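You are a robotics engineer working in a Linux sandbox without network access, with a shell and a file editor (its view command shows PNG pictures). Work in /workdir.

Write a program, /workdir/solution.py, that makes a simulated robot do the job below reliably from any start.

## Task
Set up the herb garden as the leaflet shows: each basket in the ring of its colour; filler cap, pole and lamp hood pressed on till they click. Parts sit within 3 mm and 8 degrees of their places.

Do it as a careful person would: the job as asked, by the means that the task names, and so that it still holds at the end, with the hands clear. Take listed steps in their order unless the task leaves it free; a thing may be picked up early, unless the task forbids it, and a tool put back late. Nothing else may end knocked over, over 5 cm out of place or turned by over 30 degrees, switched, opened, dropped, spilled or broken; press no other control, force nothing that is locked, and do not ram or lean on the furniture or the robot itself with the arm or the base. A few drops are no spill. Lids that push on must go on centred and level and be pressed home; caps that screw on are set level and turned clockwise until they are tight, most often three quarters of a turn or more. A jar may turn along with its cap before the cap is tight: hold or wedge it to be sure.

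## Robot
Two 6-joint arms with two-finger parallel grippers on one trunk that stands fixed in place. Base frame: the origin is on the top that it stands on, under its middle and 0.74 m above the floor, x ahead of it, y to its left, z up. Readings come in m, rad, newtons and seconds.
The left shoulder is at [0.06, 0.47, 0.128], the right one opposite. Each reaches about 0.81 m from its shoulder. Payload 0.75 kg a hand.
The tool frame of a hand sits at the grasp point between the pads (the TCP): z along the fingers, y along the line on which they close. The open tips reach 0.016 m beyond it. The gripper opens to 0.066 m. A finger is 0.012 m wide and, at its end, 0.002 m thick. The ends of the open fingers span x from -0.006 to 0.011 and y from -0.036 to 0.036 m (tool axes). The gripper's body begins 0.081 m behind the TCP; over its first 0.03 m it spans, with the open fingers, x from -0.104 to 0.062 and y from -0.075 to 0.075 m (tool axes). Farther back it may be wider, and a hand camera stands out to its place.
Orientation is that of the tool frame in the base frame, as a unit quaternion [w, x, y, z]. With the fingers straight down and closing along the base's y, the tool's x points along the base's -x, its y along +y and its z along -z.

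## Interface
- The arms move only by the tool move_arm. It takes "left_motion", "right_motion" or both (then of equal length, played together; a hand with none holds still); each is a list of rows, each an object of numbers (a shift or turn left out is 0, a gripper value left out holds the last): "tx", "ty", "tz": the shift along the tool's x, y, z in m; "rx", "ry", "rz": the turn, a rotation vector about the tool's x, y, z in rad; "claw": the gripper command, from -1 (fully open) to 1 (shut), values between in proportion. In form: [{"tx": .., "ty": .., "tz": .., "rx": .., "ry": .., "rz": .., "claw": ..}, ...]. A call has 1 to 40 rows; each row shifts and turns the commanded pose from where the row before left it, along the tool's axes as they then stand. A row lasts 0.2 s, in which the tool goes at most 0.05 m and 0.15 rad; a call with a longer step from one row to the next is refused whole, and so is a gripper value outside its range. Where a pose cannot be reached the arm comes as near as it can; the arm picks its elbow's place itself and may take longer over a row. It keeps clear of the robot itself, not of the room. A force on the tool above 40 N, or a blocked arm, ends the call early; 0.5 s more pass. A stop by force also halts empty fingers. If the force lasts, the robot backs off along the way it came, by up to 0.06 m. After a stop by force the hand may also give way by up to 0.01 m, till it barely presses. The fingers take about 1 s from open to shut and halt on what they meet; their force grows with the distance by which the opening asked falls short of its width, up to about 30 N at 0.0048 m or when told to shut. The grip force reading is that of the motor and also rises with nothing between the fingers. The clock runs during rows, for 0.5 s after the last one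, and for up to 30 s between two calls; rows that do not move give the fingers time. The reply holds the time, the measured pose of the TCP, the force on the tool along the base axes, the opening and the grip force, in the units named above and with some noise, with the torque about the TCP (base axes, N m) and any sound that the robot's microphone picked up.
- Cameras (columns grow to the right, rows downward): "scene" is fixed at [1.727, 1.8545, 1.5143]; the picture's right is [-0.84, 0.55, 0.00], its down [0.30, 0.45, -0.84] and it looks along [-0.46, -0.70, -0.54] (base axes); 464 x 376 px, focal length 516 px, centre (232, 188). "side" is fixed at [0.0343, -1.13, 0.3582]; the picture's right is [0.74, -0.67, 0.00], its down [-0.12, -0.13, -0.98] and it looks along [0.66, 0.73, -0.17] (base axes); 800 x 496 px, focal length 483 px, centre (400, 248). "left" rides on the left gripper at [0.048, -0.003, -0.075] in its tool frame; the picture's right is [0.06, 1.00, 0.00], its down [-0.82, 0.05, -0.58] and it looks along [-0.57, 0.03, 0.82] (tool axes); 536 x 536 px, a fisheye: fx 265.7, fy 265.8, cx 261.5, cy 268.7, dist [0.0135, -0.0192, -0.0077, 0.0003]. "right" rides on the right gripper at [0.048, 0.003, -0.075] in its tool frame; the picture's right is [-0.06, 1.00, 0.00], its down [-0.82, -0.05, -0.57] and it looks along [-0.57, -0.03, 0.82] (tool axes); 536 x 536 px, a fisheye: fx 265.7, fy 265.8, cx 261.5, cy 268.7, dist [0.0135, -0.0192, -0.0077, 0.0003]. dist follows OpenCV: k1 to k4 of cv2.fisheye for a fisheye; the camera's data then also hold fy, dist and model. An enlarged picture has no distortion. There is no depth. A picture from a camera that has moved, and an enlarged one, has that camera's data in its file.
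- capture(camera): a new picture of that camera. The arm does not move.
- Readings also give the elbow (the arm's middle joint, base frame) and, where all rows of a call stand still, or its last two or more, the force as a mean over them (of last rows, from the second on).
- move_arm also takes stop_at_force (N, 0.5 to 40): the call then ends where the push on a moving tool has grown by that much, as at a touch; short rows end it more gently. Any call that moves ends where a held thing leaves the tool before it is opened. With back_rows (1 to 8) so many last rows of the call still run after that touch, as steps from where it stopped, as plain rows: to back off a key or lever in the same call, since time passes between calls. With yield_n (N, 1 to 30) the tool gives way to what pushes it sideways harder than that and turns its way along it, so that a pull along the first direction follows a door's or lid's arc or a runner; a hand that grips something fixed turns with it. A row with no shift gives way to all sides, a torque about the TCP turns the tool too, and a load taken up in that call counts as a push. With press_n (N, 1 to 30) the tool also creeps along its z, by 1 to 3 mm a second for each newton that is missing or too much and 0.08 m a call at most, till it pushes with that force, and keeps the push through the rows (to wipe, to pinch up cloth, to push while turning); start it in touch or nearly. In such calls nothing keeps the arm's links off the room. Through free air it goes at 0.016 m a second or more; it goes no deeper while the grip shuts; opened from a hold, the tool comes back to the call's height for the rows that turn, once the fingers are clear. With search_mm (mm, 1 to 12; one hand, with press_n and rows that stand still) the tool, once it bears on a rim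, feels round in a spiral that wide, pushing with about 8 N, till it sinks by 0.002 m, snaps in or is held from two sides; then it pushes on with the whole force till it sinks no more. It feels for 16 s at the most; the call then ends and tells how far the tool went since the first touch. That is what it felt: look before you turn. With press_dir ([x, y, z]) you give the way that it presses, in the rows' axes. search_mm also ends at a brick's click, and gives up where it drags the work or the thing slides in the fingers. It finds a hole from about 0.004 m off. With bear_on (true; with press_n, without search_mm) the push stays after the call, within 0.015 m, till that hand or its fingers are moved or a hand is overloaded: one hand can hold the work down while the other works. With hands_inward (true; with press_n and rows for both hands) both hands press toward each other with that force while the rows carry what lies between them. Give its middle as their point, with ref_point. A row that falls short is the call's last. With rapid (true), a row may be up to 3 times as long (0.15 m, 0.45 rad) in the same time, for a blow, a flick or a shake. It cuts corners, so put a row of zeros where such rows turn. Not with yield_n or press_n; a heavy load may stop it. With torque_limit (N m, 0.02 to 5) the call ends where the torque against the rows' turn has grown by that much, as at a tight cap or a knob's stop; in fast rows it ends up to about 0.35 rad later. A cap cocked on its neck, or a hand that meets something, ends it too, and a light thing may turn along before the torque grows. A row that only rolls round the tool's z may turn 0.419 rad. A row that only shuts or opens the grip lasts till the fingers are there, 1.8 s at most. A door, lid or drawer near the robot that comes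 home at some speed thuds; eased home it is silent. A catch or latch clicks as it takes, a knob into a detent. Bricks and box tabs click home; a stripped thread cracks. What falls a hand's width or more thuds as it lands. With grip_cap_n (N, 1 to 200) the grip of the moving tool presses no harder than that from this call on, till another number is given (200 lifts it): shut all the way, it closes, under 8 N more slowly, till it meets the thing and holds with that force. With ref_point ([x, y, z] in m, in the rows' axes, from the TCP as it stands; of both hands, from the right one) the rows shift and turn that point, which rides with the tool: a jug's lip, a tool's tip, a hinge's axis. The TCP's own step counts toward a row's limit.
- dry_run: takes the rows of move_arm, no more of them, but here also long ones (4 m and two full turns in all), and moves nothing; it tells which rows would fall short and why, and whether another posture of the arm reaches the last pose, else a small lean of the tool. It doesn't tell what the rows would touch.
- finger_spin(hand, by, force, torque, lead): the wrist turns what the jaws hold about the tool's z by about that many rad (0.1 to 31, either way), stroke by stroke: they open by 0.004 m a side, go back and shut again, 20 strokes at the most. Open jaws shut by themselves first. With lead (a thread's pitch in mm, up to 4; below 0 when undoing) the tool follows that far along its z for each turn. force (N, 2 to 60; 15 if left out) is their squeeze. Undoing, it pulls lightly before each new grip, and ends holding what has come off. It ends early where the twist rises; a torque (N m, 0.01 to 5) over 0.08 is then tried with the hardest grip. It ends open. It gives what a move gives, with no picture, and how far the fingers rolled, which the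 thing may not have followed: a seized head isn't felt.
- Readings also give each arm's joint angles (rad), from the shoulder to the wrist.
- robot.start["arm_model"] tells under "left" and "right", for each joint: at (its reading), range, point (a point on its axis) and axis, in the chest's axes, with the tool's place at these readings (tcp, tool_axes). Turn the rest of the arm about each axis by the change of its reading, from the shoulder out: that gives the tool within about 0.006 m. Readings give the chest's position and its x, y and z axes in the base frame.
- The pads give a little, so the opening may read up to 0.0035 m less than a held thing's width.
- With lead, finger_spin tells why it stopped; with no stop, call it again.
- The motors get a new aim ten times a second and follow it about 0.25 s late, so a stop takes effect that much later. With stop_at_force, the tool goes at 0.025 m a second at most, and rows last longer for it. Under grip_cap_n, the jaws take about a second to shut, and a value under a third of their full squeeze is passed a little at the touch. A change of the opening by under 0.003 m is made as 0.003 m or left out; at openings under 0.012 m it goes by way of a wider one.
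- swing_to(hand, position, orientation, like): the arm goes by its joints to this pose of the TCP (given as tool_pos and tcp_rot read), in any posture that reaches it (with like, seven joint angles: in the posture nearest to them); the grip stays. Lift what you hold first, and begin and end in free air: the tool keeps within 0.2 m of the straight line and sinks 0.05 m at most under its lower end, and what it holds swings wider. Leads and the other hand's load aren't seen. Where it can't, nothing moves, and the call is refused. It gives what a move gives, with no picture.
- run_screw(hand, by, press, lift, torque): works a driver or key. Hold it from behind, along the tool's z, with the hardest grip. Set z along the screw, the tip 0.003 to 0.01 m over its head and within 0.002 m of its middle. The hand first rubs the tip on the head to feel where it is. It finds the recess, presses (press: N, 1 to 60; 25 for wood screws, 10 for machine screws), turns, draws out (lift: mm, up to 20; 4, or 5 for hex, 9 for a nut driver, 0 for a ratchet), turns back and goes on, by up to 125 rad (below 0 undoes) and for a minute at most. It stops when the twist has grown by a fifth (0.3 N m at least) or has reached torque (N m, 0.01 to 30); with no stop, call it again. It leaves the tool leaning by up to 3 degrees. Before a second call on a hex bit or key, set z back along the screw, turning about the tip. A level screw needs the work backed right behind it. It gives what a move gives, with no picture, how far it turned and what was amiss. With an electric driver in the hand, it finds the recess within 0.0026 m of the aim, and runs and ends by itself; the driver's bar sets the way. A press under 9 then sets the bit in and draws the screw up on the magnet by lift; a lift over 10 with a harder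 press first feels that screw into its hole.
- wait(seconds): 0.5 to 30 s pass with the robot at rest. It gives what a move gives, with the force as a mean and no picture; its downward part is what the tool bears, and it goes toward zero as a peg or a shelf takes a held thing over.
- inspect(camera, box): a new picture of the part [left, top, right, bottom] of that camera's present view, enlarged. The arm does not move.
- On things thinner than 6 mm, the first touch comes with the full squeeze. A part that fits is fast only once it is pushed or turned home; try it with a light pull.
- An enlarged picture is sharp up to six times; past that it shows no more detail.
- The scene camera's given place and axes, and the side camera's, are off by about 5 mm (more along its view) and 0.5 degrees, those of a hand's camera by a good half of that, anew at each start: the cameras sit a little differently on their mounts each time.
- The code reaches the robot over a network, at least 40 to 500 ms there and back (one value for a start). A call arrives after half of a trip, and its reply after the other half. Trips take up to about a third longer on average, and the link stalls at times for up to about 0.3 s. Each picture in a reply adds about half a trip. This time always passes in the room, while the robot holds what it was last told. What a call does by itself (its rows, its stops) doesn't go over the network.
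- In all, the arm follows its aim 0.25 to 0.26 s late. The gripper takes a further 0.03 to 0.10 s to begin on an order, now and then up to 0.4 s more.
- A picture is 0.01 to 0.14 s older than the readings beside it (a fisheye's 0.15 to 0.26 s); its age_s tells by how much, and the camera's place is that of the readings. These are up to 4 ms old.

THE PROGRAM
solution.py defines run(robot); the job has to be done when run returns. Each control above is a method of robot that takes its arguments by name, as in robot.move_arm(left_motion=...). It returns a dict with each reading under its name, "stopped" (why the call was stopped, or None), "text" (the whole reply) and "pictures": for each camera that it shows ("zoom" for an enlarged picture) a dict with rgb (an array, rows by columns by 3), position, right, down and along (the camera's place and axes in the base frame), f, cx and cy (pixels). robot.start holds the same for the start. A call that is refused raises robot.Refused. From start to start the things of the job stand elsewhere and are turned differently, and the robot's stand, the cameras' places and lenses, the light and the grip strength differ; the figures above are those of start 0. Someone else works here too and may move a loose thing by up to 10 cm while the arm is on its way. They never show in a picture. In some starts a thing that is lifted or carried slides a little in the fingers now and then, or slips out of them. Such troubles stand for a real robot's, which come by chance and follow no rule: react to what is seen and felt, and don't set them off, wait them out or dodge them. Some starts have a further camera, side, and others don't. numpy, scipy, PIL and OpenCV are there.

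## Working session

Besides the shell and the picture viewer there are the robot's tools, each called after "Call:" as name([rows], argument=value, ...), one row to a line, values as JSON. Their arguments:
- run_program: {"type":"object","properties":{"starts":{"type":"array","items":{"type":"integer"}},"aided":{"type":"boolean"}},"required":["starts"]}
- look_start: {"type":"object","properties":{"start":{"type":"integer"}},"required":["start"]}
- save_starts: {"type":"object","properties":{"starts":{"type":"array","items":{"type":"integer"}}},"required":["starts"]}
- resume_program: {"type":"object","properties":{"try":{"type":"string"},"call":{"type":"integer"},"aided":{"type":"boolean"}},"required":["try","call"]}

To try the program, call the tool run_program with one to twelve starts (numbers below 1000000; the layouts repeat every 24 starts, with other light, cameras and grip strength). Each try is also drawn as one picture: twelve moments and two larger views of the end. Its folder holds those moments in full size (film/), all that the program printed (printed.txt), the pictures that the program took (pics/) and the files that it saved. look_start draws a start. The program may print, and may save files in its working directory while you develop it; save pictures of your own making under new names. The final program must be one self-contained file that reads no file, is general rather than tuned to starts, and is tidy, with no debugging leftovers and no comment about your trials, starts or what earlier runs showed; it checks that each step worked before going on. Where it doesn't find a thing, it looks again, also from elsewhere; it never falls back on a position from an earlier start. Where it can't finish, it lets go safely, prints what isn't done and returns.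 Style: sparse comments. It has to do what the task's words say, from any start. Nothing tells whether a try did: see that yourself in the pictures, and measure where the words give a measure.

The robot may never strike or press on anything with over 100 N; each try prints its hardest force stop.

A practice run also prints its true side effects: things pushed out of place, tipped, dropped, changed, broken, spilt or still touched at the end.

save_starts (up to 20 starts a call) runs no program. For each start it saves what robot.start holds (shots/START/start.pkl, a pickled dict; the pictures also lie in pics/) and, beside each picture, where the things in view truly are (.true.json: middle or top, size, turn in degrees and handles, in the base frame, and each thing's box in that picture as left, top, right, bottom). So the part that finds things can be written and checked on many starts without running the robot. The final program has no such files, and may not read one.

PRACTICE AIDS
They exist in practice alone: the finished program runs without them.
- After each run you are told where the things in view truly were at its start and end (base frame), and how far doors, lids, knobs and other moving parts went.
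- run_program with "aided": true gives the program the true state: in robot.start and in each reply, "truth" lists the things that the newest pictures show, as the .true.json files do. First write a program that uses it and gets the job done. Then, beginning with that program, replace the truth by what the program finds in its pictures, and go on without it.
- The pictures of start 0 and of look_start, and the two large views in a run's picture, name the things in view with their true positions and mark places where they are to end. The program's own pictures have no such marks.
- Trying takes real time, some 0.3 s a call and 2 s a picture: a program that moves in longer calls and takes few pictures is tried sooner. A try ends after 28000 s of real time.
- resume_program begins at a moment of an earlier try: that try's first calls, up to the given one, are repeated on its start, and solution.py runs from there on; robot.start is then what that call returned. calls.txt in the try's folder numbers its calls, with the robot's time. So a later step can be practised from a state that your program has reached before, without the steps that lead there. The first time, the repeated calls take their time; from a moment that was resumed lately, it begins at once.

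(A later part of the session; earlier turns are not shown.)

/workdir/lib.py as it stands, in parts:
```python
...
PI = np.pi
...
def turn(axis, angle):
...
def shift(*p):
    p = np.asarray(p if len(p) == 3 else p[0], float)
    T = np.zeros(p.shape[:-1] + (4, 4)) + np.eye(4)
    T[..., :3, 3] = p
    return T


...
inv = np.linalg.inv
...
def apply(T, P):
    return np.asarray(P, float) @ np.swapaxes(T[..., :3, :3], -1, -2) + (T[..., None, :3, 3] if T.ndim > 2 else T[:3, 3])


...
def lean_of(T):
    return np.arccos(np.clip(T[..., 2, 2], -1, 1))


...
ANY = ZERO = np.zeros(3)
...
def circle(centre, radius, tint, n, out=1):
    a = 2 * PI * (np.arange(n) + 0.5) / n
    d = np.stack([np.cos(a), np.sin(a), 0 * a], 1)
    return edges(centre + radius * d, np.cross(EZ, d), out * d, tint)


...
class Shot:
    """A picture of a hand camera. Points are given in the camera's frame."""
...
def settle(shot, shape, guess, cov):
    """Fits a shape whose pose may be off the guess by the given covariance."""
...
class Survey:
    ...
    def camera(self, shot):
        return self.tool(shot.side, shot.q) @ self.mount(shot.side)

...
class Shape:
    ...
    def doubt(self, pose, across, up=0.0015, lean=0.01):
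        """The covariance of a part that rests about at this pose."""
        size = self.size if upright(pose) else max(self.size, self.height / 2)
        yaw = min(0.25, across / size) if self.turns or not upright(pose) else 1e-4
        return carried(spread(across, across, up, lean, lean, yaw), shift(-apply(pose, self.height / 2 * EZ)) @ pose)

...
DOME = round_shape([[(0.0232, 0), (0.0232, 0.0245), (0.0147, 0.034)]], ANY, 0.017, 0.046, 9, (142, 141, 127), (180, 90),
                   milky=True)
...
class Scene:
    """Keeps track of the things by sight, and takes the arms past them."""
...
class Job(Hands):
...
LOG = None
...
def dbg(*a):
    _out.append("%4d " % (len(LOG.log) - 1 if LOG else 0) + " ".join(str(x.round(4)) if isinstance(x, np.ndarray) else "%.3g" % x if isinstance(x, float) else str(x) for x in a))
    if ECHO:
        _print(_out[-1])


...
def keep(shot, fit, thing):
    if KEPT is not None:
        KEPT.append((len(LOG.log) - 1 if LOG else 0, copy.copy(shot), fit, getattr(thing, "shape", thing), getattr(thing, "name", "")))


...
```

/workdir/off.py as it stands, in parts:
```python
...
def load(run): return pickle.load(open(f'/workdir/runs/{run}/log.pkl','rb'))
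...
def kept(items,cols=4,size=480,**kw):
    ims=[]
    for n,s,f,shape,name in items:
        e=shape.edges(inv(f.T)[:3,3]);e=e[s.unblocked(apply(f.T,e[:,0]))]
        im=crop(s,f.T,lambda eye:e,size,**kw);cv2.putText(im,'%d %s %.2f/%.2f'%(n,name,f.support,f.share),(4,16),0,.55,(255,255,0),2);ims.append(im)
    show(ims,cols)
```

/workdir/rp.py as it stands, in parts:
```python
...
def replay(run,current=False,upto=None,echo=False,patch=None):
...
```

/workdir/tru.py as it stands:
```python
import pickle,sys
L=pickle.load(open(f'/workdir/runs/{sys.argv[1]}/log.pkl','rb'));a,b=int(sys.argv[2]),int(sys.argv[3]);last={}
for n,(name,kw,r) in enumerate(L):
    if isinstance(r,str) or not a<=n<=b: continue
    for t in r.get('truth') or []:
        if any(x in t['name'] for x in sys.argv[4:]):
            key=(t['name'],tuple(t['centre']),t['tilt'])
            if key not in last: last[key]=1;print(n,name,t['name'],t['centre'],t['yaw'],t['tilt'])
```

View /tmp/m.png

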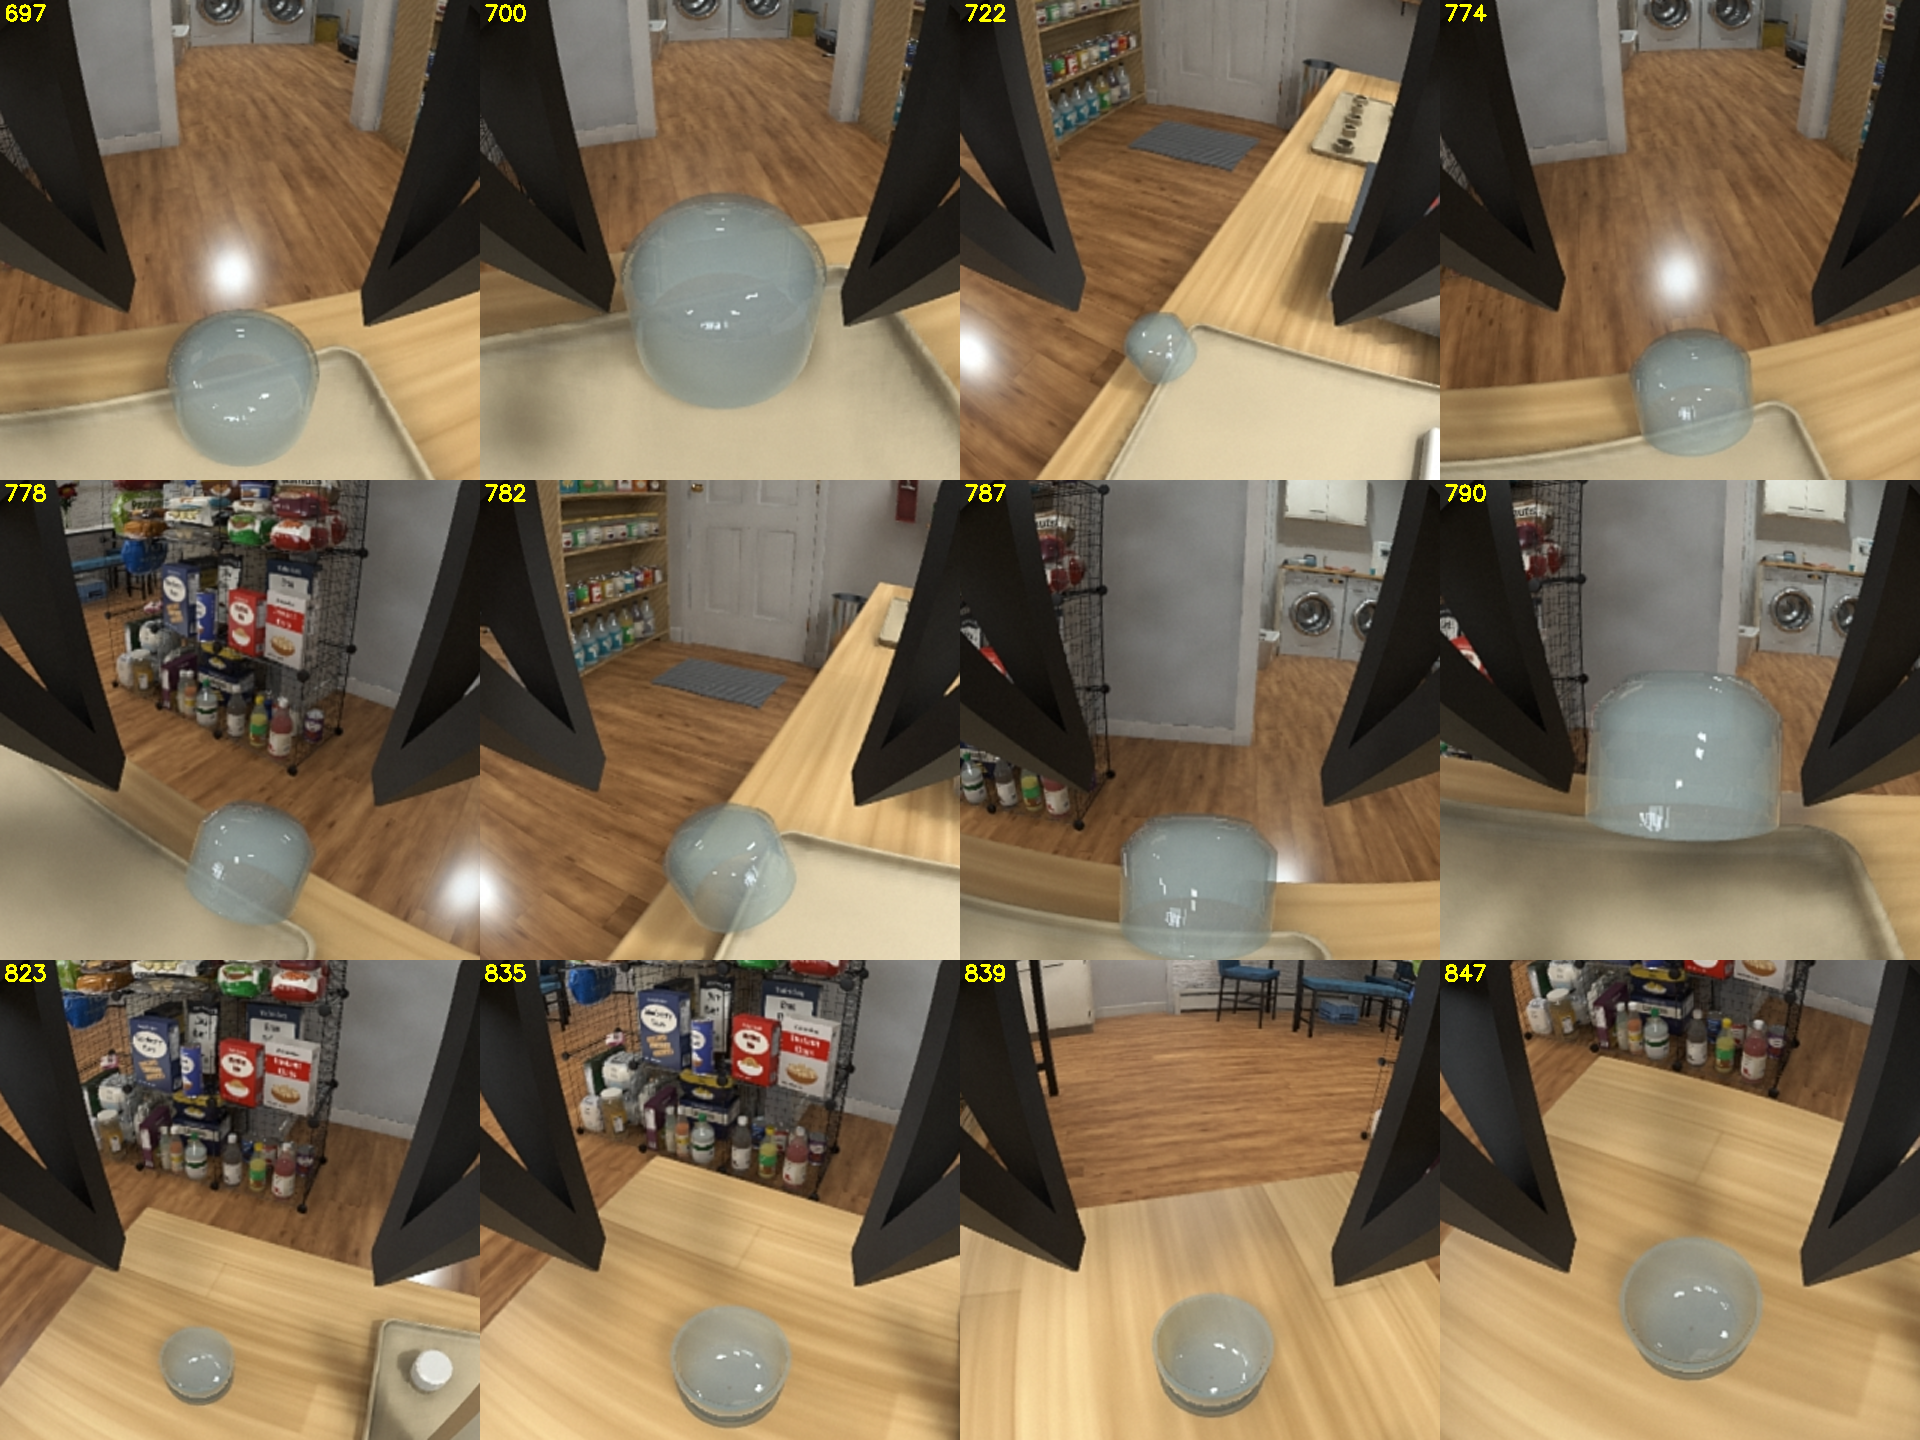

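```bash
cd /workdir; cat src/p2_vision.py
```

```text
# ---------------------------------------------------------------- edge fitting

ANY = ZERO = np.zeros(3)
BRIGHT = np.ones(3) / 3
WHITE = np.array([-0.3, 0.2, 0.9])


def edges(points, along, outward, tint):
    """Edge samples: place, direction, outer side and the colour weights that are higher inside."""
    return np.stack([np.broadcast_to(a, np.shape(points)) for a in (points, along, outward, tint)], 1).astype(float)


def line(a, b, outward, tint, n, trim=0.06):
    a, b = np.array(a, float), np.array(b, float)
    return edges(a + np.linspace(trim, 1 - trim, n)[:, None] * (b - a), unit(b - a), unit(np.array(outward)), tint)


def circle(centre, radius, tint, n, out=1):
    a = 2 * PI * (np.arange(n) + 0.5) / n
    d = np.stack([np.cos(a), np.sin(a), 0 * a], 1)
    return edges(centre + radius * d, np.cross(EZ, d), out * d, tint)


def frame(centre, half_x, half_y, tint, n, out=1):
    sides = [(s * EX * half_x, EY * half_y) for s in (-1, 1)] + [(s * EY * half_y, EX * half_x) for s in (-1, 1)]
    return np.concatenate([line(centre + c - u, centre + c + u, out * unit(c), tint, n, 0.15) for c, u in sides])


def lathe(*profile, n=40):
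    a = 2 * PI * np.arange(n) / n
    return np.concatenate([np.stack([r * np.cos(a), r * np.sin(a), z + 0 * a], 1) for r, z in profile])


def block(half_x, y0, y1, z0, z1, corner=0.0, bevel=0.0):
    """A box with rounded upright corners and rounded top and bottom edges."""
    arc = np.linspace(0, PI / 2, 5)
    return np.unique([(sx * (half_x - corner + (corner - bevel * (1 - np.cos(b))) * np.cos(a)),
                       y + sy * (-corner + (corner - bevel * (1 - np.cos(b))) * np.sin(a)),
                       z - sz * bevel * (1 - np.sin(b)))
                      for sx in (-1, 1) for sy, y in ((-1, y0), (1, y1)) for sz, z in ((-1, z0), (1, z1))
                      for a in arc for b in arc], axis=0)


FACETS = np.concatenate([lathe((1, 0), n=16), unit(lathe((1, 1), (1, -1), n=8)), [EZ, -EZ]])


def hull(solid):
    """A convex solid as its extent along each facet direction."""
    return (solid @ FACETS.T).max(0)


def rim(solid, eye):
    """The corners of a convex solid's outline from the eye, and the outward normals between them."""
    d = unit(solid - eye)
    axis = unit(d.min(0) + d.max(0))
    u = unit(np.cross(axis, EX if abs(axis[0]) < 0.8 else EY))
    xy = np.stack([d @ u, d @ np.cross(axis, u)], 1) / np.maximum(d @ axis, 0.05)[:, None]
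    a = solid[cv2.convexHull(xy.astype(np.float32), returnPoints=False)[:, 0]]
    n = unit(np.cross(np.roll(a, -1, 0) - a, a - eye))
    return a, n * -np.sign((n @ d.mean(0)).sum())


def outline(contours, eye, density=1.0):
    """The outer contour of convex solids, each given with its tint and number of samples."""
    rims = [rim(solid, eye) for solid, _, _ in contours]
    out = []
    for k, ((a, normal), (_, tint, n)) in enumerate(zip(rims, contours)):
        span = norm(unit(np.roll(a, -1, 0) - eye) - unit(a - eye), axis=1)
        at, ends = np.arange(0.5, density * n) * span.sum() / (density * n + 0.5), np.cumsum(span)
        i = np.minimum(np.searchsorted(ends, at), len(a) - 1)
        along = (np.roll(a, -1, 0) - a)[i]
        points = a[i] + along * (1 - (ends[i] - at) / span[i])[:, None]
        free = np.ones(len(at), bool)
        for _, other in rims[:k] + rims[k + 1:]:
            free &= (unit(points - eye) @ other.T).max(-1) > 0.004
        out.append(edges(points, unit(along), normal[i], tint)[free])
    return out


class Shot:
    """A picture of a hand camera. Points are given in the camera's frame."""

    def __init__(self, picture):
        self.rgb = picture["rgb"].astype(np.float32)
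        axes = np.array([picture["right"], picture["down"], picture["along"]]).T
        self.read = shift(picture["position"])
        self.read[:3, :3] = Rotation.from_matrix(axes).as_matrix()
        self.dist = picture.get("dist")
        self.focal = np.array([picture["f"], picture.get("fy", picture["f"])])
        self.centre = np.array([picture["cx"], picture["cy"]])
        self.depth = self.border = np.pad(np.full(np.array(self.rgb.shape[:2]) - 10, 9.0), 5)
        self.blockers = []

    def bare(self):
        shot = copy.copy(self)
        shot.depth, shot.blockers = self.border, []
        return shot

    def greyness(self):
        """The same shot, bright where it is pale and of a cool grey."""
        shot = copy.copy(self)
        colour = np.ptp(self.rgb * np.float32([1.07, 0.965, 0.98]), axis=-1)
        shot.rgb = np.dstack([0.3 * self.rgb.mean(-1) - 1.6 * colour] * 3)
        return shot

    def behind(self, solids):
        """The same shot, with what lies behind these convex solids blanked."""
        shot = copy.copy(self)
        shot.depth = self.depth.copy()
        for solid in solids:
            if unit(solid)[:, 2].min() > 0.05:
                a = rim(solid, ZERO)[0]
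                ring = a[:, None] + np.arange(0, 1, 0.2)[:, None] * (np.roll(a, -1, 0) - a)[:, None]
                ring = [self.pixels(ring.reshape(-1, 3)).astype(np.int32)]
                mask = cv2.polylines(cv2.fillPoly(np.zeros(self.depth.shape, np.uint8), ring, 1), ring, True, 1, 4)
                np.minimum(shot.depth, norm(solid, axis=1).min(), out=shot.depth, where=mask > 0)
        return shot

    def pixels(self, P):
        if self.dist is None:
            return self.centre + self.focal * P[..., :2] / np.maximum(P[..., 2:], 1e-3)
        r = np.hypot(P[..., 0], P[..., 1]) + 1e-12
        t = np.arctan2(r, P[..., 2])
        bend = np.polyval(np.r_[self.dist[::-1], 1], np.minimum(t * t, 1.5))
        return self.centre + self.focal * P[..., :2] * (t * bend / r)[..., None]

    def sample(self, uv):
        grid = (uv.reshape(-1, uv.shape[-2], 2) - 0.5).astype(np.float32)
        parts = [cv2.remap(self.rgb, grid[i:i + 30000], None, cv2.INTER_LINEAR) for i in range(0, len(grid), 30000)]
        return np.concatenate(parts).reshape(uv.shape[:-1] + (3,))

    def shows(self, P, uv=None):
        u, v = np.moveaxis(np.clip(self.pixels(P) if uv is None else uv, 0, np.array(self.depth.shape[::-1]) - 1), -1, 0)
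        distance = norm(P, axis=-1)
        return (distance < self.depth[v.astype(int), u.astype(int)]) & (P[..., 2] > 0.49 * distance)

    def unblocked(self, P):
        free = self.shows(P)
        end = 1 - 0.004 / norm(P, axis=1)
        for M, extent in self.blockers:
            a, b = FACETS @ M[:3, 3] - extent - 0.001, apply(M, P) @ FACETS.T - extent - 0.001
            t = a / (a - b + 1e-12)
            enter = np.where(a > 0, np.where(b > 0, 2, t), 0).max(1)
            leave = np.where((a <= 0) & (b > 0), t, 1).min(1)
            free &= enter >= np.minimum(leave, end)
        return free

    def normals(self, T, e):
        P = apply(T, e[:, 0])
        uv = self.pixels(P)
        along = unit(self.pixels(apply(T, e[:, 0] + 1e-4 * e[:, 1])) - uv)
        normal = along[..., ::-1] * [1, -1]
        outward = self.pixels(apply(T, e[:, 0] + 1e-4 * e[:, 2])) - uv
        return uv, along, normal * np.where((normal * outward).sum(-1, keepdims=True) < 0, -1, 1)

    def measure(self, T, e, span, faint=4.0):
        """For each edge sample the strongest edge within span pixels across it."""
        uv, along, normal = self.normals(T, e)
        k = np.arange(-span - 2, span + 2.1, 0.5)
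        at = uv[:, None] + k[:, None] * normal[:, None]
        s = sum(self.sample(at + a * along[:, None]) for a in (-1.5, -0.5, 0.5, 1.5)) / 4
        step = (s[:, :-4] + s[:, 1:-3] - s[:, 3:-1] - s[:, 4:]) / 2
        g = np.maximum(contrast(step, e[:, None, 3]), 0.45 * contrast(step, ANY))
        k = k[3:-3]
        peak = (g[:, 1:-1] >= g[:, :-2]) & (g[:, 1:-1] > g[:, 2:]) & (g[:, 1:-1] > faint)
        i = np.argmax(np.sqrt(np.abs(g[:, 1:-1])) * peak * np.exp(-0.6 * (k / span) ** 2), 1)
        rows = np.arange(len(e))
        a, b, c = g[rows, i], g[rows, i + 1], g[rows, i + 2]
        off = k[i] + 0.25 * np.clip((a - c) / np.minimum(a - 2 * b + c, -1e-6), -1, 1)
        return uv + off[:, None] * normal, normal, peak[rows, i]


def contrast(step, tint):
    return np.where(tint.any(-1), (step * tint).sum(-1), norm(step, axis=-1) / 1.7)


class Fit:
    """Fits a model's edges to a shot, from a guess with the given covariance, in the model's frame."""

    def __init__(self, shot, model, guess, cov, spans=(5, 3, 2), start=None):
        self.T = guess if start is None else start
        self.support = self.share = 0.0
        self.cov, firm, self.colours = cov, inv(cov), np.zeros((1, 3))
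        nudges = twist(np.vstack([np.zeros(6), 1e-5 * np.eye(6)]))
        for span in spans:
            e = model(inv(self.T)[:3, 3])
            whole, e = len(e), e[shot.unblocked(apply(self.T, e[:, 0]))]
            if len(e) < 8:
                self.support = self.share = 0.0
                return
            found, normal, ok = shot.measure(self.T, e, span)
            for _ in range(4):
                r = ((shot.pixels(apply(self.T @ nudges, e[:, 0])) - found) * normal).sum(-1)
                r, J = r[0], (r[1:] - r[0]).T / 1e-5
                w = ok / (1 + (r / (0.3 * span)) ** 2) ** 2 / (0.5 * span) ** 2
                self.H, self.g = J.T @ (J * w[:, None]), J.T @ (w * r)
                step = -np.linalg.solve(self.H + firm, self.g - firm @ untwist(inv(self.T) @ guess))
                self.T, self.g = self.T @ twist(step), self.g + self.H @ step
            self.share = len(e) / whole
            slack = np.maximum(1.0, 0.0005 * shot.focal[0] / norm(apply(self.T, e[:, 0]), axis=1))
            self.support = np.mean(ok & (np.abs(r + J @ step) < slack))
            self.cov = inv(self.H + firm)
            self.colours = shot.sample(shot.pixels(apply(self.T, e[None, :, 0] - 0.003 * e[:, 2])))[0]


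def scan(shot, model, poses, gap):
    """How well the model's edges show at each of many nearby poses."""
    e = model(inv(poses[len(poses) // 2])[:3, 3])
    inner, outer = (apply(poses, e[:, 0] + s * gap * unit(e[:, 2])) for s in (-1, 1))
    uv = shot.pixels(inner)
    g = contrast(shot.sample(uv) - shot.sample(shot.pixels(outer)), e[:, 3])
    seen = shot.shows(inner, uv)
    return (np.maximum(np.tanh(g / 25), -0.5) * seen).sum(1) / (0.6 * seen.sum(1) + 0.4 * len(e))


DRAWS = 1.3 * np.random.default_rng(0).standard_normal((600, 6)) * (np.arange(600) != 300)[:, None]


def settle(shot, shape, guess, cov):
    """Fits a shape whose pose may be off the guess by the given covariance."""
    draws = DRAWS @ np.linalg.cholesky(cov).T
    points = shape.rough(inv(guess)[:3, 3])[::4, 0]
    doubt = np.sqrt(apply(twist(draws[:40]), points).var(0).sum(-1).mean() / 3)
    scale = shot.focal[0] / norm(apply(guess, points), axis=1).mean()
    plain = Fit(shot, shape.edges, guess, cov, (5, 4, 3, 2))
    if plain.support > 0.88:
        return plain
    T, coarse = guess, shot.greyness() if shape.milky else shot
    for part in (1, 0.3):
        if part * doubt * scale > 1.5:
            score = scan(coarse, shape.rough, T @ twist(part * draws), np.clip(0.7 * part * doubt, 0.0015, 0.008))
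            T = T @ twist(part * np.average(draws, 0, np.exp(60 * (score - score.max()))))
    wide = Fit(shot, shape.edges, guess, cov, [s for s in (14, 10, 7, 5, 4, 3, 2) if s <= max(5, doubt * scale)], T)
    return wide if wide.support > plain.support + 0.02 else plain


def search(shot, camera, shape, centre, half, stance):
    """Likely poses of a shape that rests in this stance within a rectangle, best first."""
    coarse = shot.greyness() if shape.milky else shot
    standing = abs(stance[2, 2]) > 0.99
    size = shape.size if standing else max(shape.size, shape.height / 2)
    turns = shape.turns if standing else 1
    step = np.clip(size / 6, 0.003, 0.008) if standing else 0.004
    yaws = np.arange(0, 2 * PI / turns, min(0.4, 2 * step / size)) if turns else [0]
    cells = grid(*[step * np.arange(-5, 6)] * 2, [0])
    found = []
    for tile in grid(*[11 * step * (np.arange(n) - (n - 1) / 2) for n in np.ceil(2 * np.array(half) / (11 * step))]):
        at = cells + np.r_[centre[:2] + tile, 0]
        P = apply(inv(camera), at + apply(stance, shape.core))
        if not (shot.shows(P) & shape.coloured(shot.sample(shot.pixels(P)[None])[0])).any():
            continue
        for yaw in yaws:
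            poses = shift(at) @ turn(2, yaw if turns else np.arctan2(*(at - camera[:3, 3])[:, 1::-1].T)) @ stance
            score = scan(coarse, shape.rough, inv(camera) @ poses, 0.8 * step)
            found.append((score.max(), poses[score.argmax()]))
    best = []
    for score, T in sorted(found, key=lambda f: -f[0]):
        if score > 0.3 and len(best) < 14 and all(shape.apart(T, other) > 3 * step for other in best):
            best.append(T)
    return best


def spread(*sigmas):
    return np.diag(np.square(sigmas))


def carried(cov, T):
    """A pose covariance of frame A, seen in frame B = A @ T."""
    R, p = T[:3, :3], T[:3, 3]
    M = np.block([[R.T, R.T @ np.cross(np.eye(3), p).T], [np.zeros((3, 3)), R.T]])
    return M @ cov @ M.T


# ---------------------------------------------------------------- calibration

SHOT_NOISE = spread(*[0.0003] * 3, *[0.0015] * 3)


class Survey:
    """Finds each arm's joint offsets, bending and camera mount from sightings of things at rest."""

    PER_ARM = [0.035, 0.02, 0.02, 0.07, 0.05, 0.05] + [0.0025] * 3 + [0.007] * 3 + [0.015] * 3 + [0.0015] * 3 + [0.003] * 2

    def __init__(self, mounts):
        self.mounts = mounts
        self.sigma = np.array(self.PER_ARM * 2)
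        self.x = np.zeros(len(self.sigma))
        self.cov = np.diag(self.sigma ** 2)
        self.marks, self.sightings = [], []

    def own(self, side, x=None):
        n = len(self.PER_ARM)
        start = n * (side == "right")
        return (self.x if x is None else x)[..., start:start + n]

    def offsets(self, side, q, x=None):
        a = self.own(side, x)
        upper, fore, hand = levers(q)
        load = np.stack([0 * fore, upper + fore - 0.45, fore - 0.28, 0 * fore, hand, 0 * fore], -1)
        return a[..., :6] + a[..., [12, 12, 13, 13, 14, 14]] * load

    def footing(self, side, x=None):
        a = self.own(side, x)
        return shift(SHOULDER[side] + a[..., 15:18]) @ turn(0, a[..., 18]) @ turn(1, a[..., 19]) @ shift(-SHOULDER[side])

    def tool(self, side, q, x=None):
        return self.footing(side, x) @ forward(side, q + self.offsets(side, q, x))

    def mount(self, side, x=None):
        return self.mounts[side] @ twist(self.own(side, x)[..., 6:12])

    def camera(self, shot):
        return self.tool(shot.side, shot.q) @ self.mount(shot.side)

    def joints(self, side, T):
        q = backward(side, inv(self.footing(side)) @ T)
        return q - self.offsets(side, q - self.offsets(side, q))

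    def add_mark(self, T, reach=0.05, yaw=0.3):
        self.marks.append((len(self.x), T))
        self.sigma = np.r_[self.sigma, reach, reach, yaw]
        self.x = np.r_[self.x, 0, 0, 0]
        self.cov = np.pad(self.cov, (0, 3))
        self.cov[-3:, -3:] = spread(reach, reach, yaw)
        return len(self.marks) - 1

    def mark(self, mark, x=None):
        i, T = self.marks[mark]
        a = (self.x if x is None else x)[..., i:i + 3]
        return T @ shift(a * [1, 1, 0]) @ turn(2, a[..., 2])

    def view(self, side, q, mark, x):
        """A mark's pose in the camera's frame; mark None is the tool itself."""
        seen = np.eye(4) if mark is None else inv(self.tool(side, q, x)) @ self.mark(mark, x)
        return inv(self.mount(side, x)) @ seen

    def linear(self, side, q, mark, T=None):
        used = self.own(side, np.arange(len(self.x)))
        if mark is not None:
            used = np.r_[used, self.marks[mark][0] + np.arange(3)]
        x = np.tile(self.x, (len(used) + 1, 1))
        x[1 + np.arange(len(used)), used] += 1e-6
        views = self.view(side, q, mark, x)
        r = untwist(inv(views[0] if T is None else T) @ views)
        return views[0], r[0], (r[1:] - r[0]).T / 1e-6, used

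    def expect(self, shot, mark):
        T, _, J, used = self.linear(shot.side, shot.q, mark)
        return T, J @ self.cov[np.ix_(used, used)] @ J.T + carried(SHOT_NOISE, T)

    def add(self, shot, mark, fit):
        noise = carried(SHOT_NOISE, fit.T) * (0.05 if mark is None else 1)
        soften = inv(np.eye(6) + fit.H @ noise)
        self.sightings.append((shot.side, shot.q, mark, fit.T, soften @ fit.H, soften @ fit.g))
        for _ in range(3 if len(self.sightings) < 16 else 1):
            H, g = np.diag(self.sigma ** -2), self.x / self.sigma ** 2
            for side, q, seen, T, firm, pull in self.sightings:
                _, r, J, used = self.linear(side, q, seen, T)
                H[np.ix_(used, used)] += J.T @ firm @ J
                g[used] += J.T @ (firm @ r + pull)
            self.cov = inv(H)
            self.x = self.x - self.cov @ g
```

```bash
cd /workdir; export OMP_NUM_THREADS=1; python3 tru.py 017_start42 0 200 dome 2>&1 | cut -c1-200 | head -20; cat rp.py bench.py dev.py; grep -lE "SEEK" runs/01[5-7]*/dbg.txt | while read f; do echo $f; grep -E "SEEK|CLOSER|CANDID" $f | grep -B2 "CANDIDATE False" | grep -E "SEEK|CAND|CLOSER" | cut -c1-100 | tr '\n' '|' | cut -c1-900; echo; done 2>/dev/null | head -80
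```

```text
0 start sprouting dome [0.65, 0.307, 0.021] 169.0 1
0 start sprouting dome [0.614, 0.37, 0.021] 94.0 0
0 start sprouting dome [0.608, 0.445, 0.021] 94.0 0
0 start sprouting dome [0.544, 0.29, 0.021] 94.0 0
81 move_arm sprouting dome [0.65, 0.307, 0.022] 169.0 1
"""python3 rp.py RUN [calls or name filter] : replays a run with its own (or -lib: the current) code and draws fits"""
import sys,os,types,pickle,glob
sys.path.insert(0,'/workdir')
import off
from off import np
def replay(run,current=False,upto=None,echo=False,patch=None):
    d=f'/workdir/runs/{run}';n=run.split('_')[0]
    src='/workdir/lib.py' if current else (d+'/solution.py' if os.path.exists(d+'/solution.py') else f'/workdir/old/{n}.py')
    m=types.ModuleType('m');exec(compile(open(src).read(),src,'exec'),m.__dict__)
    m.KEPT=[];m.ECHO=echo;m.LOG=m.Logged(None,pickle.load(open(d+'/log.pkl','rb')),upto)
    if patch: patch(m)
    job=m.Job(m.LOG)
    try: job.work()
    except m.EndOfLog: pass
    except Exception as e: print('ended:',repr(e))
    return m,job
if __name__=='__main__':
    a=sys.argv[2:];cur='-lib' in a;a=[x for x in a if x!='-lib']
    calls=[int(x) for x in a if x.isdigit()];names=[x for x in a if not x.isdigit()]
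    m,job=replay(sys.argv[1],cur,max(calls) if calls else None)
    K=[k for k in m.KEPT if (not calls or k[0] in calls) and (not names or any(x in k[4] for x in names))]
    off.kept(K,4 if len(K)<=12 else 6,440 if len(K)<=12 else 300,gamma=.75)
"""fits(run): every settle() call of a run as (call, shapename, shot, guess, cov, oldfit, camera), in terms of the current lib"""
import sys,os,pickle,copy
sys.path.insert(0,'/workdir')
import rp,off,lib
from off import np,cv2
def shapes(m):
    d={k:getattr(m,k) for k in 'TANK DECK HOOD POLE PUMP MOUTH CONE DOME CAP'.split()};d.update(m.BASKETS);return d
def fits(run):
    f=f'/tmp/fits_{run}.pkl'
    if not os.path.exists(f):
        out=[];S={}
        def patch(m):
            names={id(v):k for k,v in shapes(m).items()};old=m.Scene.fit
            def fit(self,shot,shape,pose,cov,itself=None):
                r=old(self,shot,shape,pose,cov,itself)
                if itself is not None:
                    n=len(m.LOG.log)-1;cam=self.survey.camera(shot)
                    d={k:v for k,v in shot.__dict__.items() if k not in('rgb','depth','border')}
                    key=(shot.q.tobytes(),shot.side)
                    if key not in S: S[key]=(cv2.imencode('.png',shot.rgb.astype(np.uint8))[1],cv2.imencode('.png',(np.minimum(shot.depth,.255)*1000).astype(np.uint8))[1])
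                    out.append(dict(n=n,kind=names[id(shape)],shot=d,key=key,guess=np.linalg.inv(cam)@pose,cov=cov,T=r.T,support=r.support,share=r.share,cam=cam,held=any(a.load is itself for a in self.arms.values())))
                return r
            m.Scene.fit=fit;m.print=lambda *a:None;m.KEPT=None
        rp.replay(run,patch=patch);pickle.dump((out,S),open(f,'wb'))
    out,S=pickle.load(open(f,'rb'))
    for o in out: o['run']=run;o['img']=S[o['key']]
    return out
def shot(o):
    s=lib.Shot.__new__(lib.Shot);s.__dict__.update(o['shot']);s.rgb=cv2.imdecode(o['img'][0],1).astype(np.float32)
    d=cv2.imdecode(o['img'][1],0);s.depth=np.where(d==255,9,d/1000);return s
def refit(o,shape=None):
    s=shot(o);shape=shape or shapes(lib)[o['kind']];f=lib.settle(s,shape,o['guess'],o['cov']);return (o['n'],s,f,shape,o['kind'])


# ---------------------------------------------------------------- development harness
import pickle as _pickle, os as _os, time as _time, traceback as _tb, json as _json
np.set_printoptions(linewidth=200, suppress=True, precision=4)


_out = []
LOG = None
_print = print


def dbg(*a):
    _out.append("%4d " % (len(LOG.log) - 1 if LOG else 0) + " ".join(str(x.round(4)) if isinstance(x, np.ndarray) else "%.3g" % x if isinstance(x, float) else str(x) for x in a))
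    if ECHO:
        _print(_out[-1])


ECHO = False
KEPT = None


def keep(shot, fit, thing):
    if KEPT is not None:
        KEPT.append((len(LOG.log) - 1 if LOG else 0, copy.copy(shot), fit, getattr(thing, "shape", thing), getattr(thing, "name", "")))


def _strip(r):
    r = dict(r)
    if r.get("pictures"):
        r["pictures"] = {k: {a: (cv2.imencode(".png", b)[1] if a == "rgb" and b.ndim == 3 else b) for a, b in p.items()}
                         for k, p in r["pictures"].items() if k in ("left", "right", "zoom")}
    r.pop("arm_model", None)
    return r


def _dress(r):
    r = dict(r)
    if r.get("pictures"):
        r["pictures"] = {k: {a: (cv2.imdecode(b, 1) if a == "rgb" else b) for a, b in p.items()} for k, p in r["pictures"].items()}
    return r


class EndOfLog(BaseException):
    pass


class Logged:
    """Logs every call; replays an older log first."""
        pass

    def __init__(self, robot, old=None, upto=None):
        self.live, self.old = robot, (old or [])[:None if upto is None else upto + 1]
        if robot is not None:
            self.Refused = robot.Refused
        self.log = [self.old[0] if old else ("start", {}, _strip(robot.start))]
        self.start = _dress(self.log[0][2])
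        self.last = self.start

    def __getattr__(self, name):
        def call(**kw):
            n = len(self.log)
            if n < len(self.old):
                entry = self.old[n]
                if entry[0] != name:
                    print("REPLAY DIVERGED at", n, entry[0], name)
                    raise EndOfLog()
            elif self.live is None:
                raise EndOfLog()
            else:
                try:
                    entry = (name, kw, _strip(getattr(self.live, name)(**kw)))
                except self.Refused as e:
                    entry = (name, kw, str(e))
            self.log.append(entry)
            if isinstance(entry[2], str):
                dbg("REFUSED", name, entry[2])
                raise self.Refused(entry[2])
            r = entry[2]
            extra = [l for l in r["text"].split("\n") if l.strip() and not l.startswith(("left_", "right_", "clock", "chest", "truth", "left joints allow", "right joints allow"))]
            if name not in ("capture", "inspect") and (extra or r.get("stopped")):
                dbg(name, r.get("stopped"), " | ".join(extra)[:400])
            if "clock" in r:
                self.last = r
            return _dress(r)
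        return call


_main = globals().get("run")


def run(robot):
    global LOG
    LOG = Logged(robot, *((_pickle.load(open(RESUME[0], "rb")), RESUME[1]) if RESUME else ()))
    t0 = _time.process_time()
    try:
        _main(LOG)
    except Exception:
        print(_tb.format_exc()[-600:])
        dbg(_tb.format_exc())
    finally:
        print("cpu", round(_time.process_time() - t0), "calls", len(LOG.log))
        open("dbg.txt", "w").write("\n".join(_out) + "\n")
        _pickle.dump(LOG.log, open("log.pkl", "wb"))


RESUME = None
runs/015_start11/dbg.txt
  80 SEEK tank [0.4927 0.0456 0.    ] 1|  80 CANDIDATE False [ 0.5295  0.074  -0.0003  0.004   0.5626]| 175 SEEK deck [ 0.4178 -0.2169  0.    ] 2| 175 CANDIDATE False [ 0.4165 -0.2181  0.0157  0.0036  1.5613]| 244 SEEK blue basket [ 0.5484 -0.1595  0.    ] 2| 256 CLOSER 0.875 3| 256 CANDIDATE False [ 0.5457 -0.1606  0.0036  0.0557  0.5581]|

runs/015_start14/dbg.txt
  83 SEEK tank [0.4958 0.0343 0.    ] 1|  83 CANDIDATE False [0.509  0.0858 0.0004 0.002  0.8603]| 283 SEEK blue basket [ 0.5577 -0.1696  0.    ] 2| 295 CLOSER 0.941 3| 295 CANDIDATE False [ 0.554  -0.1707  0.0041  0.0512  0.5537]| 492 SEEK cone [ 0.5621 -0.1105  0.    ] 6| 504 CLOSER 0.931 3| 504 CANDIDATE False [ 0.5579 -0.1127  0.0037  0.0069  0.6142]|

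runs/015_start15/dbg.txt
  99 SEEK pump [0.4906 0.4673 0.    ] 2| 113 CLOSER 0.988 3| 113 CANDIDATE False [0.4898 0.467  0.0039 0.0358 0.7185]| 212 SEEK deck [ 0.4208 -0.2218  0.    ] 2| 212 CANDIDATE False [ 0.4196 -0.2224  0.0161  0.0049  1.6003]| 299 SEEK blue basket [ 0.553  -0.1614  0.    ] 2| 311 CLOSER 0.928 3| 311 CANDIDATE False [ 0.5533 -0.1618  0.0078  0.3925 -0.4831]| 502 SEEK cone [ 0.62   -0.2753  0.    ] 6| 514 CLOSER 0.973 3| 514 CANDIDATE False [ 0.6284 -0.2754  0.0037  0.0068  0.3303]|

runs/015_start18/dbg.txt
 185 SEEK deck [ 0.4103 -0.2197  0.    ] 2| 185 CANDIDATE False [ 0.4091 -0.2204  0.0158  0.0068  1.5845]| 273 SEEK red basket [ 0.6182 -0.332   0.    ] 2| 285 CLOSER 0.934 3| 285 CANDIDATE False [ 0.6147 -0.3334  0.004   0.0595  0.2228]|

runs/015_start19/dbg.txt
 102 SEEK pump [0.535  0.4891 0.    ] 2| 117 CLOSER 0.937 3| 117 CANDIDATE False [0.5332 0.4909 0.0039 0.0311 0.0982]| 225 SEEK deck [ 0.4141 -0.2092  0.    ] 2| 225 CANDIDATE False [ 0.4134 -0.2106  0.0158  0.0021  1.4678]| 294 SEEK blue basket [ 0.5495 -0.1639  0.    ] 2| 306 CLOSER 0.931 3| 306 CANDIDATE False [ 0.5482 -0.1633  0.0044  0.03    0.5701]|

runs/015_start22/dbg.txt
 115 SEEK pump [0.5255 0.458  0.    ] 2| 130 CLOSER 0.984 3| 130 CANDIDATE False [0.5247 0.4585 0.0055 0.0192 1.6397]| 212 SEEK deck [ 0.4078 -0.2285  0.    ] 2| 212 CANDIDATE False [ 0.4072 -0.2286  0.0156  0.0012  1.5657]| 302 SEEK blue basket [ 0.5381 -0.1725  0.    ] 2| 314 CLOSER 0.898 3| 314 CANDIDATE False [ 0.5359 -0.1721  0.0037  0.051   0.5767]|

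runs/015_start23/dbg.txt
 101 SEEK pump [0.5482 0.477  0.    ] 2| 116 CLOSER 1 3| 116 CANDIDATE False [0.5467 0.4782 0.0031 0.0135 1.552 ]| 137 SEEK pump [0.5465 0.4782 0.    ] 2| 151 CLOSER 1 3| 151 CANDIDATE False [0.496  0.4374 0.0033 0.0155 1.4332]| 239 SEEK deck [ 0.4091 -0.2256  0.    ] 2| 239 CANDIDATE False [ 0.408  -0.2264  0.0163  0.0026  1.5691]| 326 SEEK red basket [ 0.6155 -0.3413  0.    ] 2| 338 CLOSER 0.982 3| 338 CANDIDATE False [ 0.6142 -0.3405  0.0035  0.0284  0.2447]| 523 SEEK cone [ 0.5383 -0.1103  0.    ] 6| 535 CLOSER 0.955 3| 535 CANDIDATE False [ 0.5383 -0.1082  0.0038  0.0027  0.6425]|

runs/015_start5/dbg.txt
  68 SEEK tank [ 0.4621 -0.0014  0.    ] 1|  68 CANDIDATE False [ 0.5652  0.0329  0.0007  0.0019 -0.1404]| 111 SEEK pump [0.5215 0.4265 0.    ] 2| 127 CLOSER 0.992 3| 127 CANDIDATE False [0.5207 0.4267 0.0043 0.0194 1.6356]| 285 SEEK blue basket [ 0.5597 -0.1658  0.    ] 2| 297 CLOSER 0.956 3| 297 CANDIDATE False [ 0.5584 -0.1659  0.0048  0.0299  0.548 ]| 496 SEEK cone [ 0.62   -0.1669  0.    ] 6| 508 CLOSER 1 3| 508 CANDIDATE False [ 0.6322 -0.1668  0.0047  0.0056  0.4536]|

runs/016_start24/dbg.txt
 615 SEEK dome [0.5364 0.3785 0.    ] 4| 627 CLOSER 0.913 3| 627 CANDIDATE False [ 0.5322  0.3791  0.0053  0.0365 -0.1896]| 643 SEEK dome [0.6099 0.3808 0.    ] 6| 657 CLOSER 0.86 3| 657 CANDIDATE False [ 0.6009  0.4593  0.0305  3.1085 -1.1074]|

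runs/016_start25/dbg.txt
 206 SEEK deck [ 0.4044 -0.2261  0.    ] 2| 206 CANDIDATE False [ 0.3968 -0.2269  0.0163  0.0016  1.5475]| 717 SEEK dome [0.6104 0.3908 0.    ] 4| 729 CLOSER 0.92 3| 729 CANDIDATE False [ 0.6083  0.3913  0.0051  0.0103 -0.1506]| 945 SEEK lamp hood [0.428  0.4395 0.    ] 2| 945 CANDIDATE False [0.3552 0.4468 0.0044 0.0025 1.4811]|

runs/016_start26/dbg.txt
  72 SEEK tank [0.5032 0.1839 0.    ] 1|  72 CANDIDATE False [ 0.4281  0.136  -0.0001  0.0083 -3.0315]| 550 SEEK dome [0.5547 0.3741 0.    ] 6| 562 CLOSER 0.93 3| 562 CANDIDATE False [ 0.5552  0.3745  0.0042  0.01   -0.1802]| 780 SEEK filler cap [0.62   0.5211 0.    ] 3| 793 CLOSER 0.885 3| 793 CANDIDATE False [ 0.6212  0.5212  0.0311  3.0867 -1.7332]| 913 SEEK filler cap [0.5482 0.1537 0.    ] 1| 925 CLOSER 0.913 3| 925 CANDIDATE False [ 0.551   0.1531  0.0726  0.0236 -0.0113]| 992 SEEK filler cap [0.5465 0.16   0.    ] 4|1004 CLOSER 0.878 3|1004 CANDIDATE False [ 0.5588  0.1523  0.101   3.1036 -0.8681]|

runs/016_start27/dbg.txt
 665 SEEK dome [0.551  0.4088 0.    ] 6| 681 CLOSER 0.937 3| 681 CANDIDATE False [0.5653 0.4876 0.0051 0.026  0.7189]| 912 SEEK pole [0.5408 0.5525 0.    ] 2| 924 CLOSER 0.911 3| 924 CANDIDATE False [0.5413 0.5501 0.0024 0.0052 1.5276]| 994 SEEK lamp hood [0.4293 0.4429 0.    ] 2| 994 CANDIDATE False [0.3556 0.4457 0.0038 0.0021 1.5348]|

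runs/016_start28/dbg.txt
 180 SEEK blue basket [ 0.5788 -0.1065  0.    ] 2| 192 CLOSER 0.945 3| 192 CANDIDATE False [ 0.5651 -0.136   0.0045  0.0324 -0.4821]| 741 SEEK filler cap [0.6157 0.5356 0.    ] 5| 754 CLOSER 0.993 3| 754 CANDIDATE False [ 0.6178  0.5472  0.015   0.9275 -1.8424]| 870 SEEK lamp hood [0.427  0.4396 0.    ] 2| 870 CANDIDATE False [0.3544 0.4433 0.0045 0.0055 1.5184]|

runs/016_start29/dbg.txt
  81 SEEK tank [0.5145 0.0449 0.    ] 1|  81 CANDIDATE False [ 0.5145  0.0702 -0.0004  0.0091 -1.8245]| 660 SEEK dome [0.6047 0.4451 0.    ] 4| 674 CLOSER 0.907 3| 674 CANDIDATE False [ 0.602   0.4489  0.0052  0.0105 -0.0129]|

runs/016_start30/dbg.txt
 558 SEEK dome [0.5309 0.3726 0.    ] 6| 570 CLOSER 0.913 3| 570 CANDIDATE False [ 0.5296  0.3747  0.0038  0.004  -0.2083]| 787 SEEK filler cap [0.6174 0.5146 0.    ] 3| 801 CLOSER 0.831 3| 801 CANDIDATE False [0.615  0.512  0.0292 3.0208 0.121 ]| 930 SEEK filler cap [0.5507 0.1609 0.    ] 1| 942 CLOSER 0.962 3| 942 CANDIDATE False [ 0.5515  0.156   0.0717  0.0207 -0.0176]|1012 SEEK filler cap [0.5474 0.1626 0.    ] 3|1024 CLOSER 0.994 3|1024 CANDIDATE False [0.5558 0.1541 0.1001 3.1295 0.3643]|

runs/016_start31/dbg.txt
 659 SEEK dome [0.608  0.3943 0.    ] 3| 671 CLOSER 0.907 3| 671 CANDIDATE False [ 0.607   0.3958  0.0048  0.0141 -0.1327]| 877 SEEK pole [0.5187 0.5335 0.    ] 2| 889 CLOSER 0.925 3| 889 CANDIDATE False [0.5184 0.5346 0.0018 0.0069 1.6582]|

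runs/017_start34/dbg.txt
  85 SEEK tank [0.4919 0.0272 0.    ] 1|  85 CANDIDATE False [0.5531 0.0456 0.0001 0.0025 0.1997]|

runs/017_start35/dbg.txt
 790 SEEK pole [0.5378 0.5408 0.    ] 2| 802 CLOSER 0.937 3| 802 CANDIDATE False [0.5377 0.5406 0.0015 0.0117 1.6201]|

runs/017_start36/dbg.txt
 106 SEEK dome [0.5321 0.3761 0.    ] 7| 118 CLOSER 0.88 3| 118 CANDIDATE False [0.4911 0.4153 0.0041 0.0642 0.1355]|

runs/017_start37/dbg.txt
 165 SEEK deck [ 0.4068 -0.2295  0.    ] 2| 165 CANDIDATE False [ 0.403  -0.2302  0.0163  0.0016  1.5719]| 659 SEEK dome [0.5223 0.3064 0.    ] 5| 671 CLOSER 0.893 3| 671 CANDIDATE False [0.5366 0.3677 0.0054 0.0288 0.1267]| 876 SEEK lamp hood [0.4288 0.4295 0.    ] 2| 876 CANDIDATE False [0.3543 0.4401 0.0037 0.0063 1.4304]| 903 SEEK lamp hood [0.4234 0.4287 0.    ] 2| 903 CANDIDATE False [0.3471 0.4388 0.0038 0.0056 1.4407]|

runs/017_start38/dbg.txt
  80 SEEK tank [0.4959 0.0341 0.    ] 1|  80 CANDIDATE False [0.4987 0.0871 0.0006 0.0026 0.7777]|

runs/017_start40/dbg.txt
  70 SEEK purple basket [ 0.5  -0.25  0.  ] 1|  82 CLOSER 0.993 3|  82 CANDIDATE False [ 0.6343 -0.1051  0.0042  0.019   0.6784]|

runs/017_start42/dbg.txt
 434 SEEK cone [ 0.5174 -0.1147  0.    ] 5| 446 CLOSER 0.919 3| 446 CANDIDATE False [ 0.516  -0.1162  0.0039  0.0108  0.6676]| 770 SEEK dome [0.62   0.3135 0.    ] 4| 782 CLOSER 0.817 3| 782 CANDIDATE False [ 0.6719  0.3073  0.0346  2.7553 -0.0717]| 831 SEEK dome [0.5732 0.6432 0.    ] 2| 843 CLOSER 0.97 3| 843 CANDIDATE False [0.5432 0.6714 0.0117 0.0077 0.6261]|

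runs/017_start43/dbg.txt
 771 SEEK pole [0.5411 0.5295 0.    ] 2| 783 CLOSER 0.936 3| 783 CANDIDATE False [0.5428 0.5328 0.0035 0.0047 1.5679]|
```

```bash
cd /workdir; export OMP_NUM_THREADS=1; cat > a.py <<'E'
"""collect recognise() inputs of dome seeks"""
import rp,sys,pickle,re,lib,numpy as np,copy,cv2
out=[]
for run in sys.argv[1:]:
    calls=[int(l.split()[0]) for l in open(f'runs/{run}/dbg.txt') if 'CANDIDATE False' in l]
    def patch(m):
        m.KEPT=None;m.print=lambda *a:None;old=m.Scene.agree;rec=m.Job.recognise;on=[0]
        def recognise(self,*a):
            on[0]=1
            try: return rec(self,*a)
            finally: on[0]=0
        def agree(self,shots,shape,pose,cov):
            r=old(self,shots,shape,pose,cov)
            if on[0] and shape is m.DOME and len(m.LOG.log)<850:
                out.append(dict(run=run,n=len(m.LOG.log)-1,pose=pose,res=r,shots=[({k:v for k,v in s.__dict__.items() if k!='border'},self.survey.camera(s)) for s in shots]))
                for s,_ in out[-1]['shots']: s['rgb']=s['rgb'].astype(np.float16);s['depth']=s['depth'].astype(np.float16)
            return r
        m.Scene.agree=agree;m.Job.recognise=recognise
    last=max(int(l.split()[0]) for l in open(f'runs/{run}/dbg.txt') if 'SEEK dome' in l and int(l.split()[0])<850)
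    rp.replay(run,upto=last+18,patch=patch)
    print(run,len(out),flush=True)
pickle.dump(out,open('/tmp/domes_%s.pkl'%sys.argv[1],'wb'))
E
(python3 a.py 017_start42 017_start36 016_start24 016_start26 > /tmp/a1.txt 2>&1 &) ; timeout 560 python3 a.py 017_start37 016_start25 016_start29 016_start30; cat /tmp/a1.txt
```

```text
017_start37 1
016_start25 2
016_start29 3
016_start30 4
017_start42 5
017_start36 6
016_start24 8
```

```bash
cd /workdir; export OMP_NUM_THREADS=1; sleep 20; cat /tmp/a1.txt; cat > b.py <<'E'
import pickle,lib,off,copy,sys
from lib import *
D=pickle.load(open('/tmp/domes_017_start42.pkl','rb'))+pickle.load(open('/tmp/domes_017_start37.pkl','rb'))
def mk(d):
    s=Shot.__new__(Shot);s.__dict__.update(d);s.rgb=s.rgb.astype(np.float32);s.depth=s.depth.astype(float);s.blockers=[];return s
TW=shift(0,0,.0245)@turn(1,PI)
def agree(shots,shape,pose,cov,keep=None):
    sup=[]
    for s,cam in shots:
        f=settle(s,shape,inv(cam)@pose,cov);sup.append(round(float(f.support),2))
        if keep is not None: keep.append((0,s,f,shape,''))
        if f.support>.6: pose,cov=cam@f.T,.1*cov+4*f.cov
    return sup,pose
if __name__=='__main__':
  rin=float(sys.argv[1]);K=[]
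  sh=copy.copy(DOME);sh.underside=[circle(ZERO,.0232,ANY,30),circle(ZERO,rin,ANY,50,-1)] if rin else []
  for d in D:
    shots=[(mk(a),c) for a,c in d['shots']];row=[]
    for T in (d['res'][1],d['res'][1]@TW):
        if d['n']==843 or d['n']==782 or d['run']=='017_start37': k=K
        else: k=None
        sup,P=agree(shots,sh,T,sh.doubt(T,.002,.002,.03),k)
        row.append('lean %.2f low %.4f %s'%(lean_of(P),apply(P,sh.solids[0])[:,2].min(),sup))
    print(d['run'],d['n'],' | '.join(sorted(row)))
  off.kept(K,6,320,gamma=1)
E
python3 b.py 0; python3 b.py 0.0212
```

```text
017_start42 5
017_start36 6
016_start24 8Traceback (most recent call last):
  File "/workdir/b.py", line 3, in <module>
    D=pickle.load(open('/tmp/domes_017_start42.pkl','rb'))+pickle.load(open('/tmp/domes_017_start37.pkl','rb'))
                  ~~~~^^^^^^^^^^^^^^^^^^^^^^^^^^^^^^^^^^^
FileNotFoundError: [Errno 2] No such file or directory: '/tmp/domes_017_start42.pkl'
Traceback (most recent call last):
  File "/workdir/b.py", line 3, in <module>
    D=pickle.load(open('/tmp/domes_017_start42.pkl','rb'))+pickle.load(open('/tmp/domes_017_start37.pkl','rb'))
                  ~~~~^^^^^^^^^^^^^^^^^^^^^^^^^^^^^^^^^^^
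FileNotFoundError: [Errno 2] No such file or directory: '/tmp/domes_017_start42.pkl'
```

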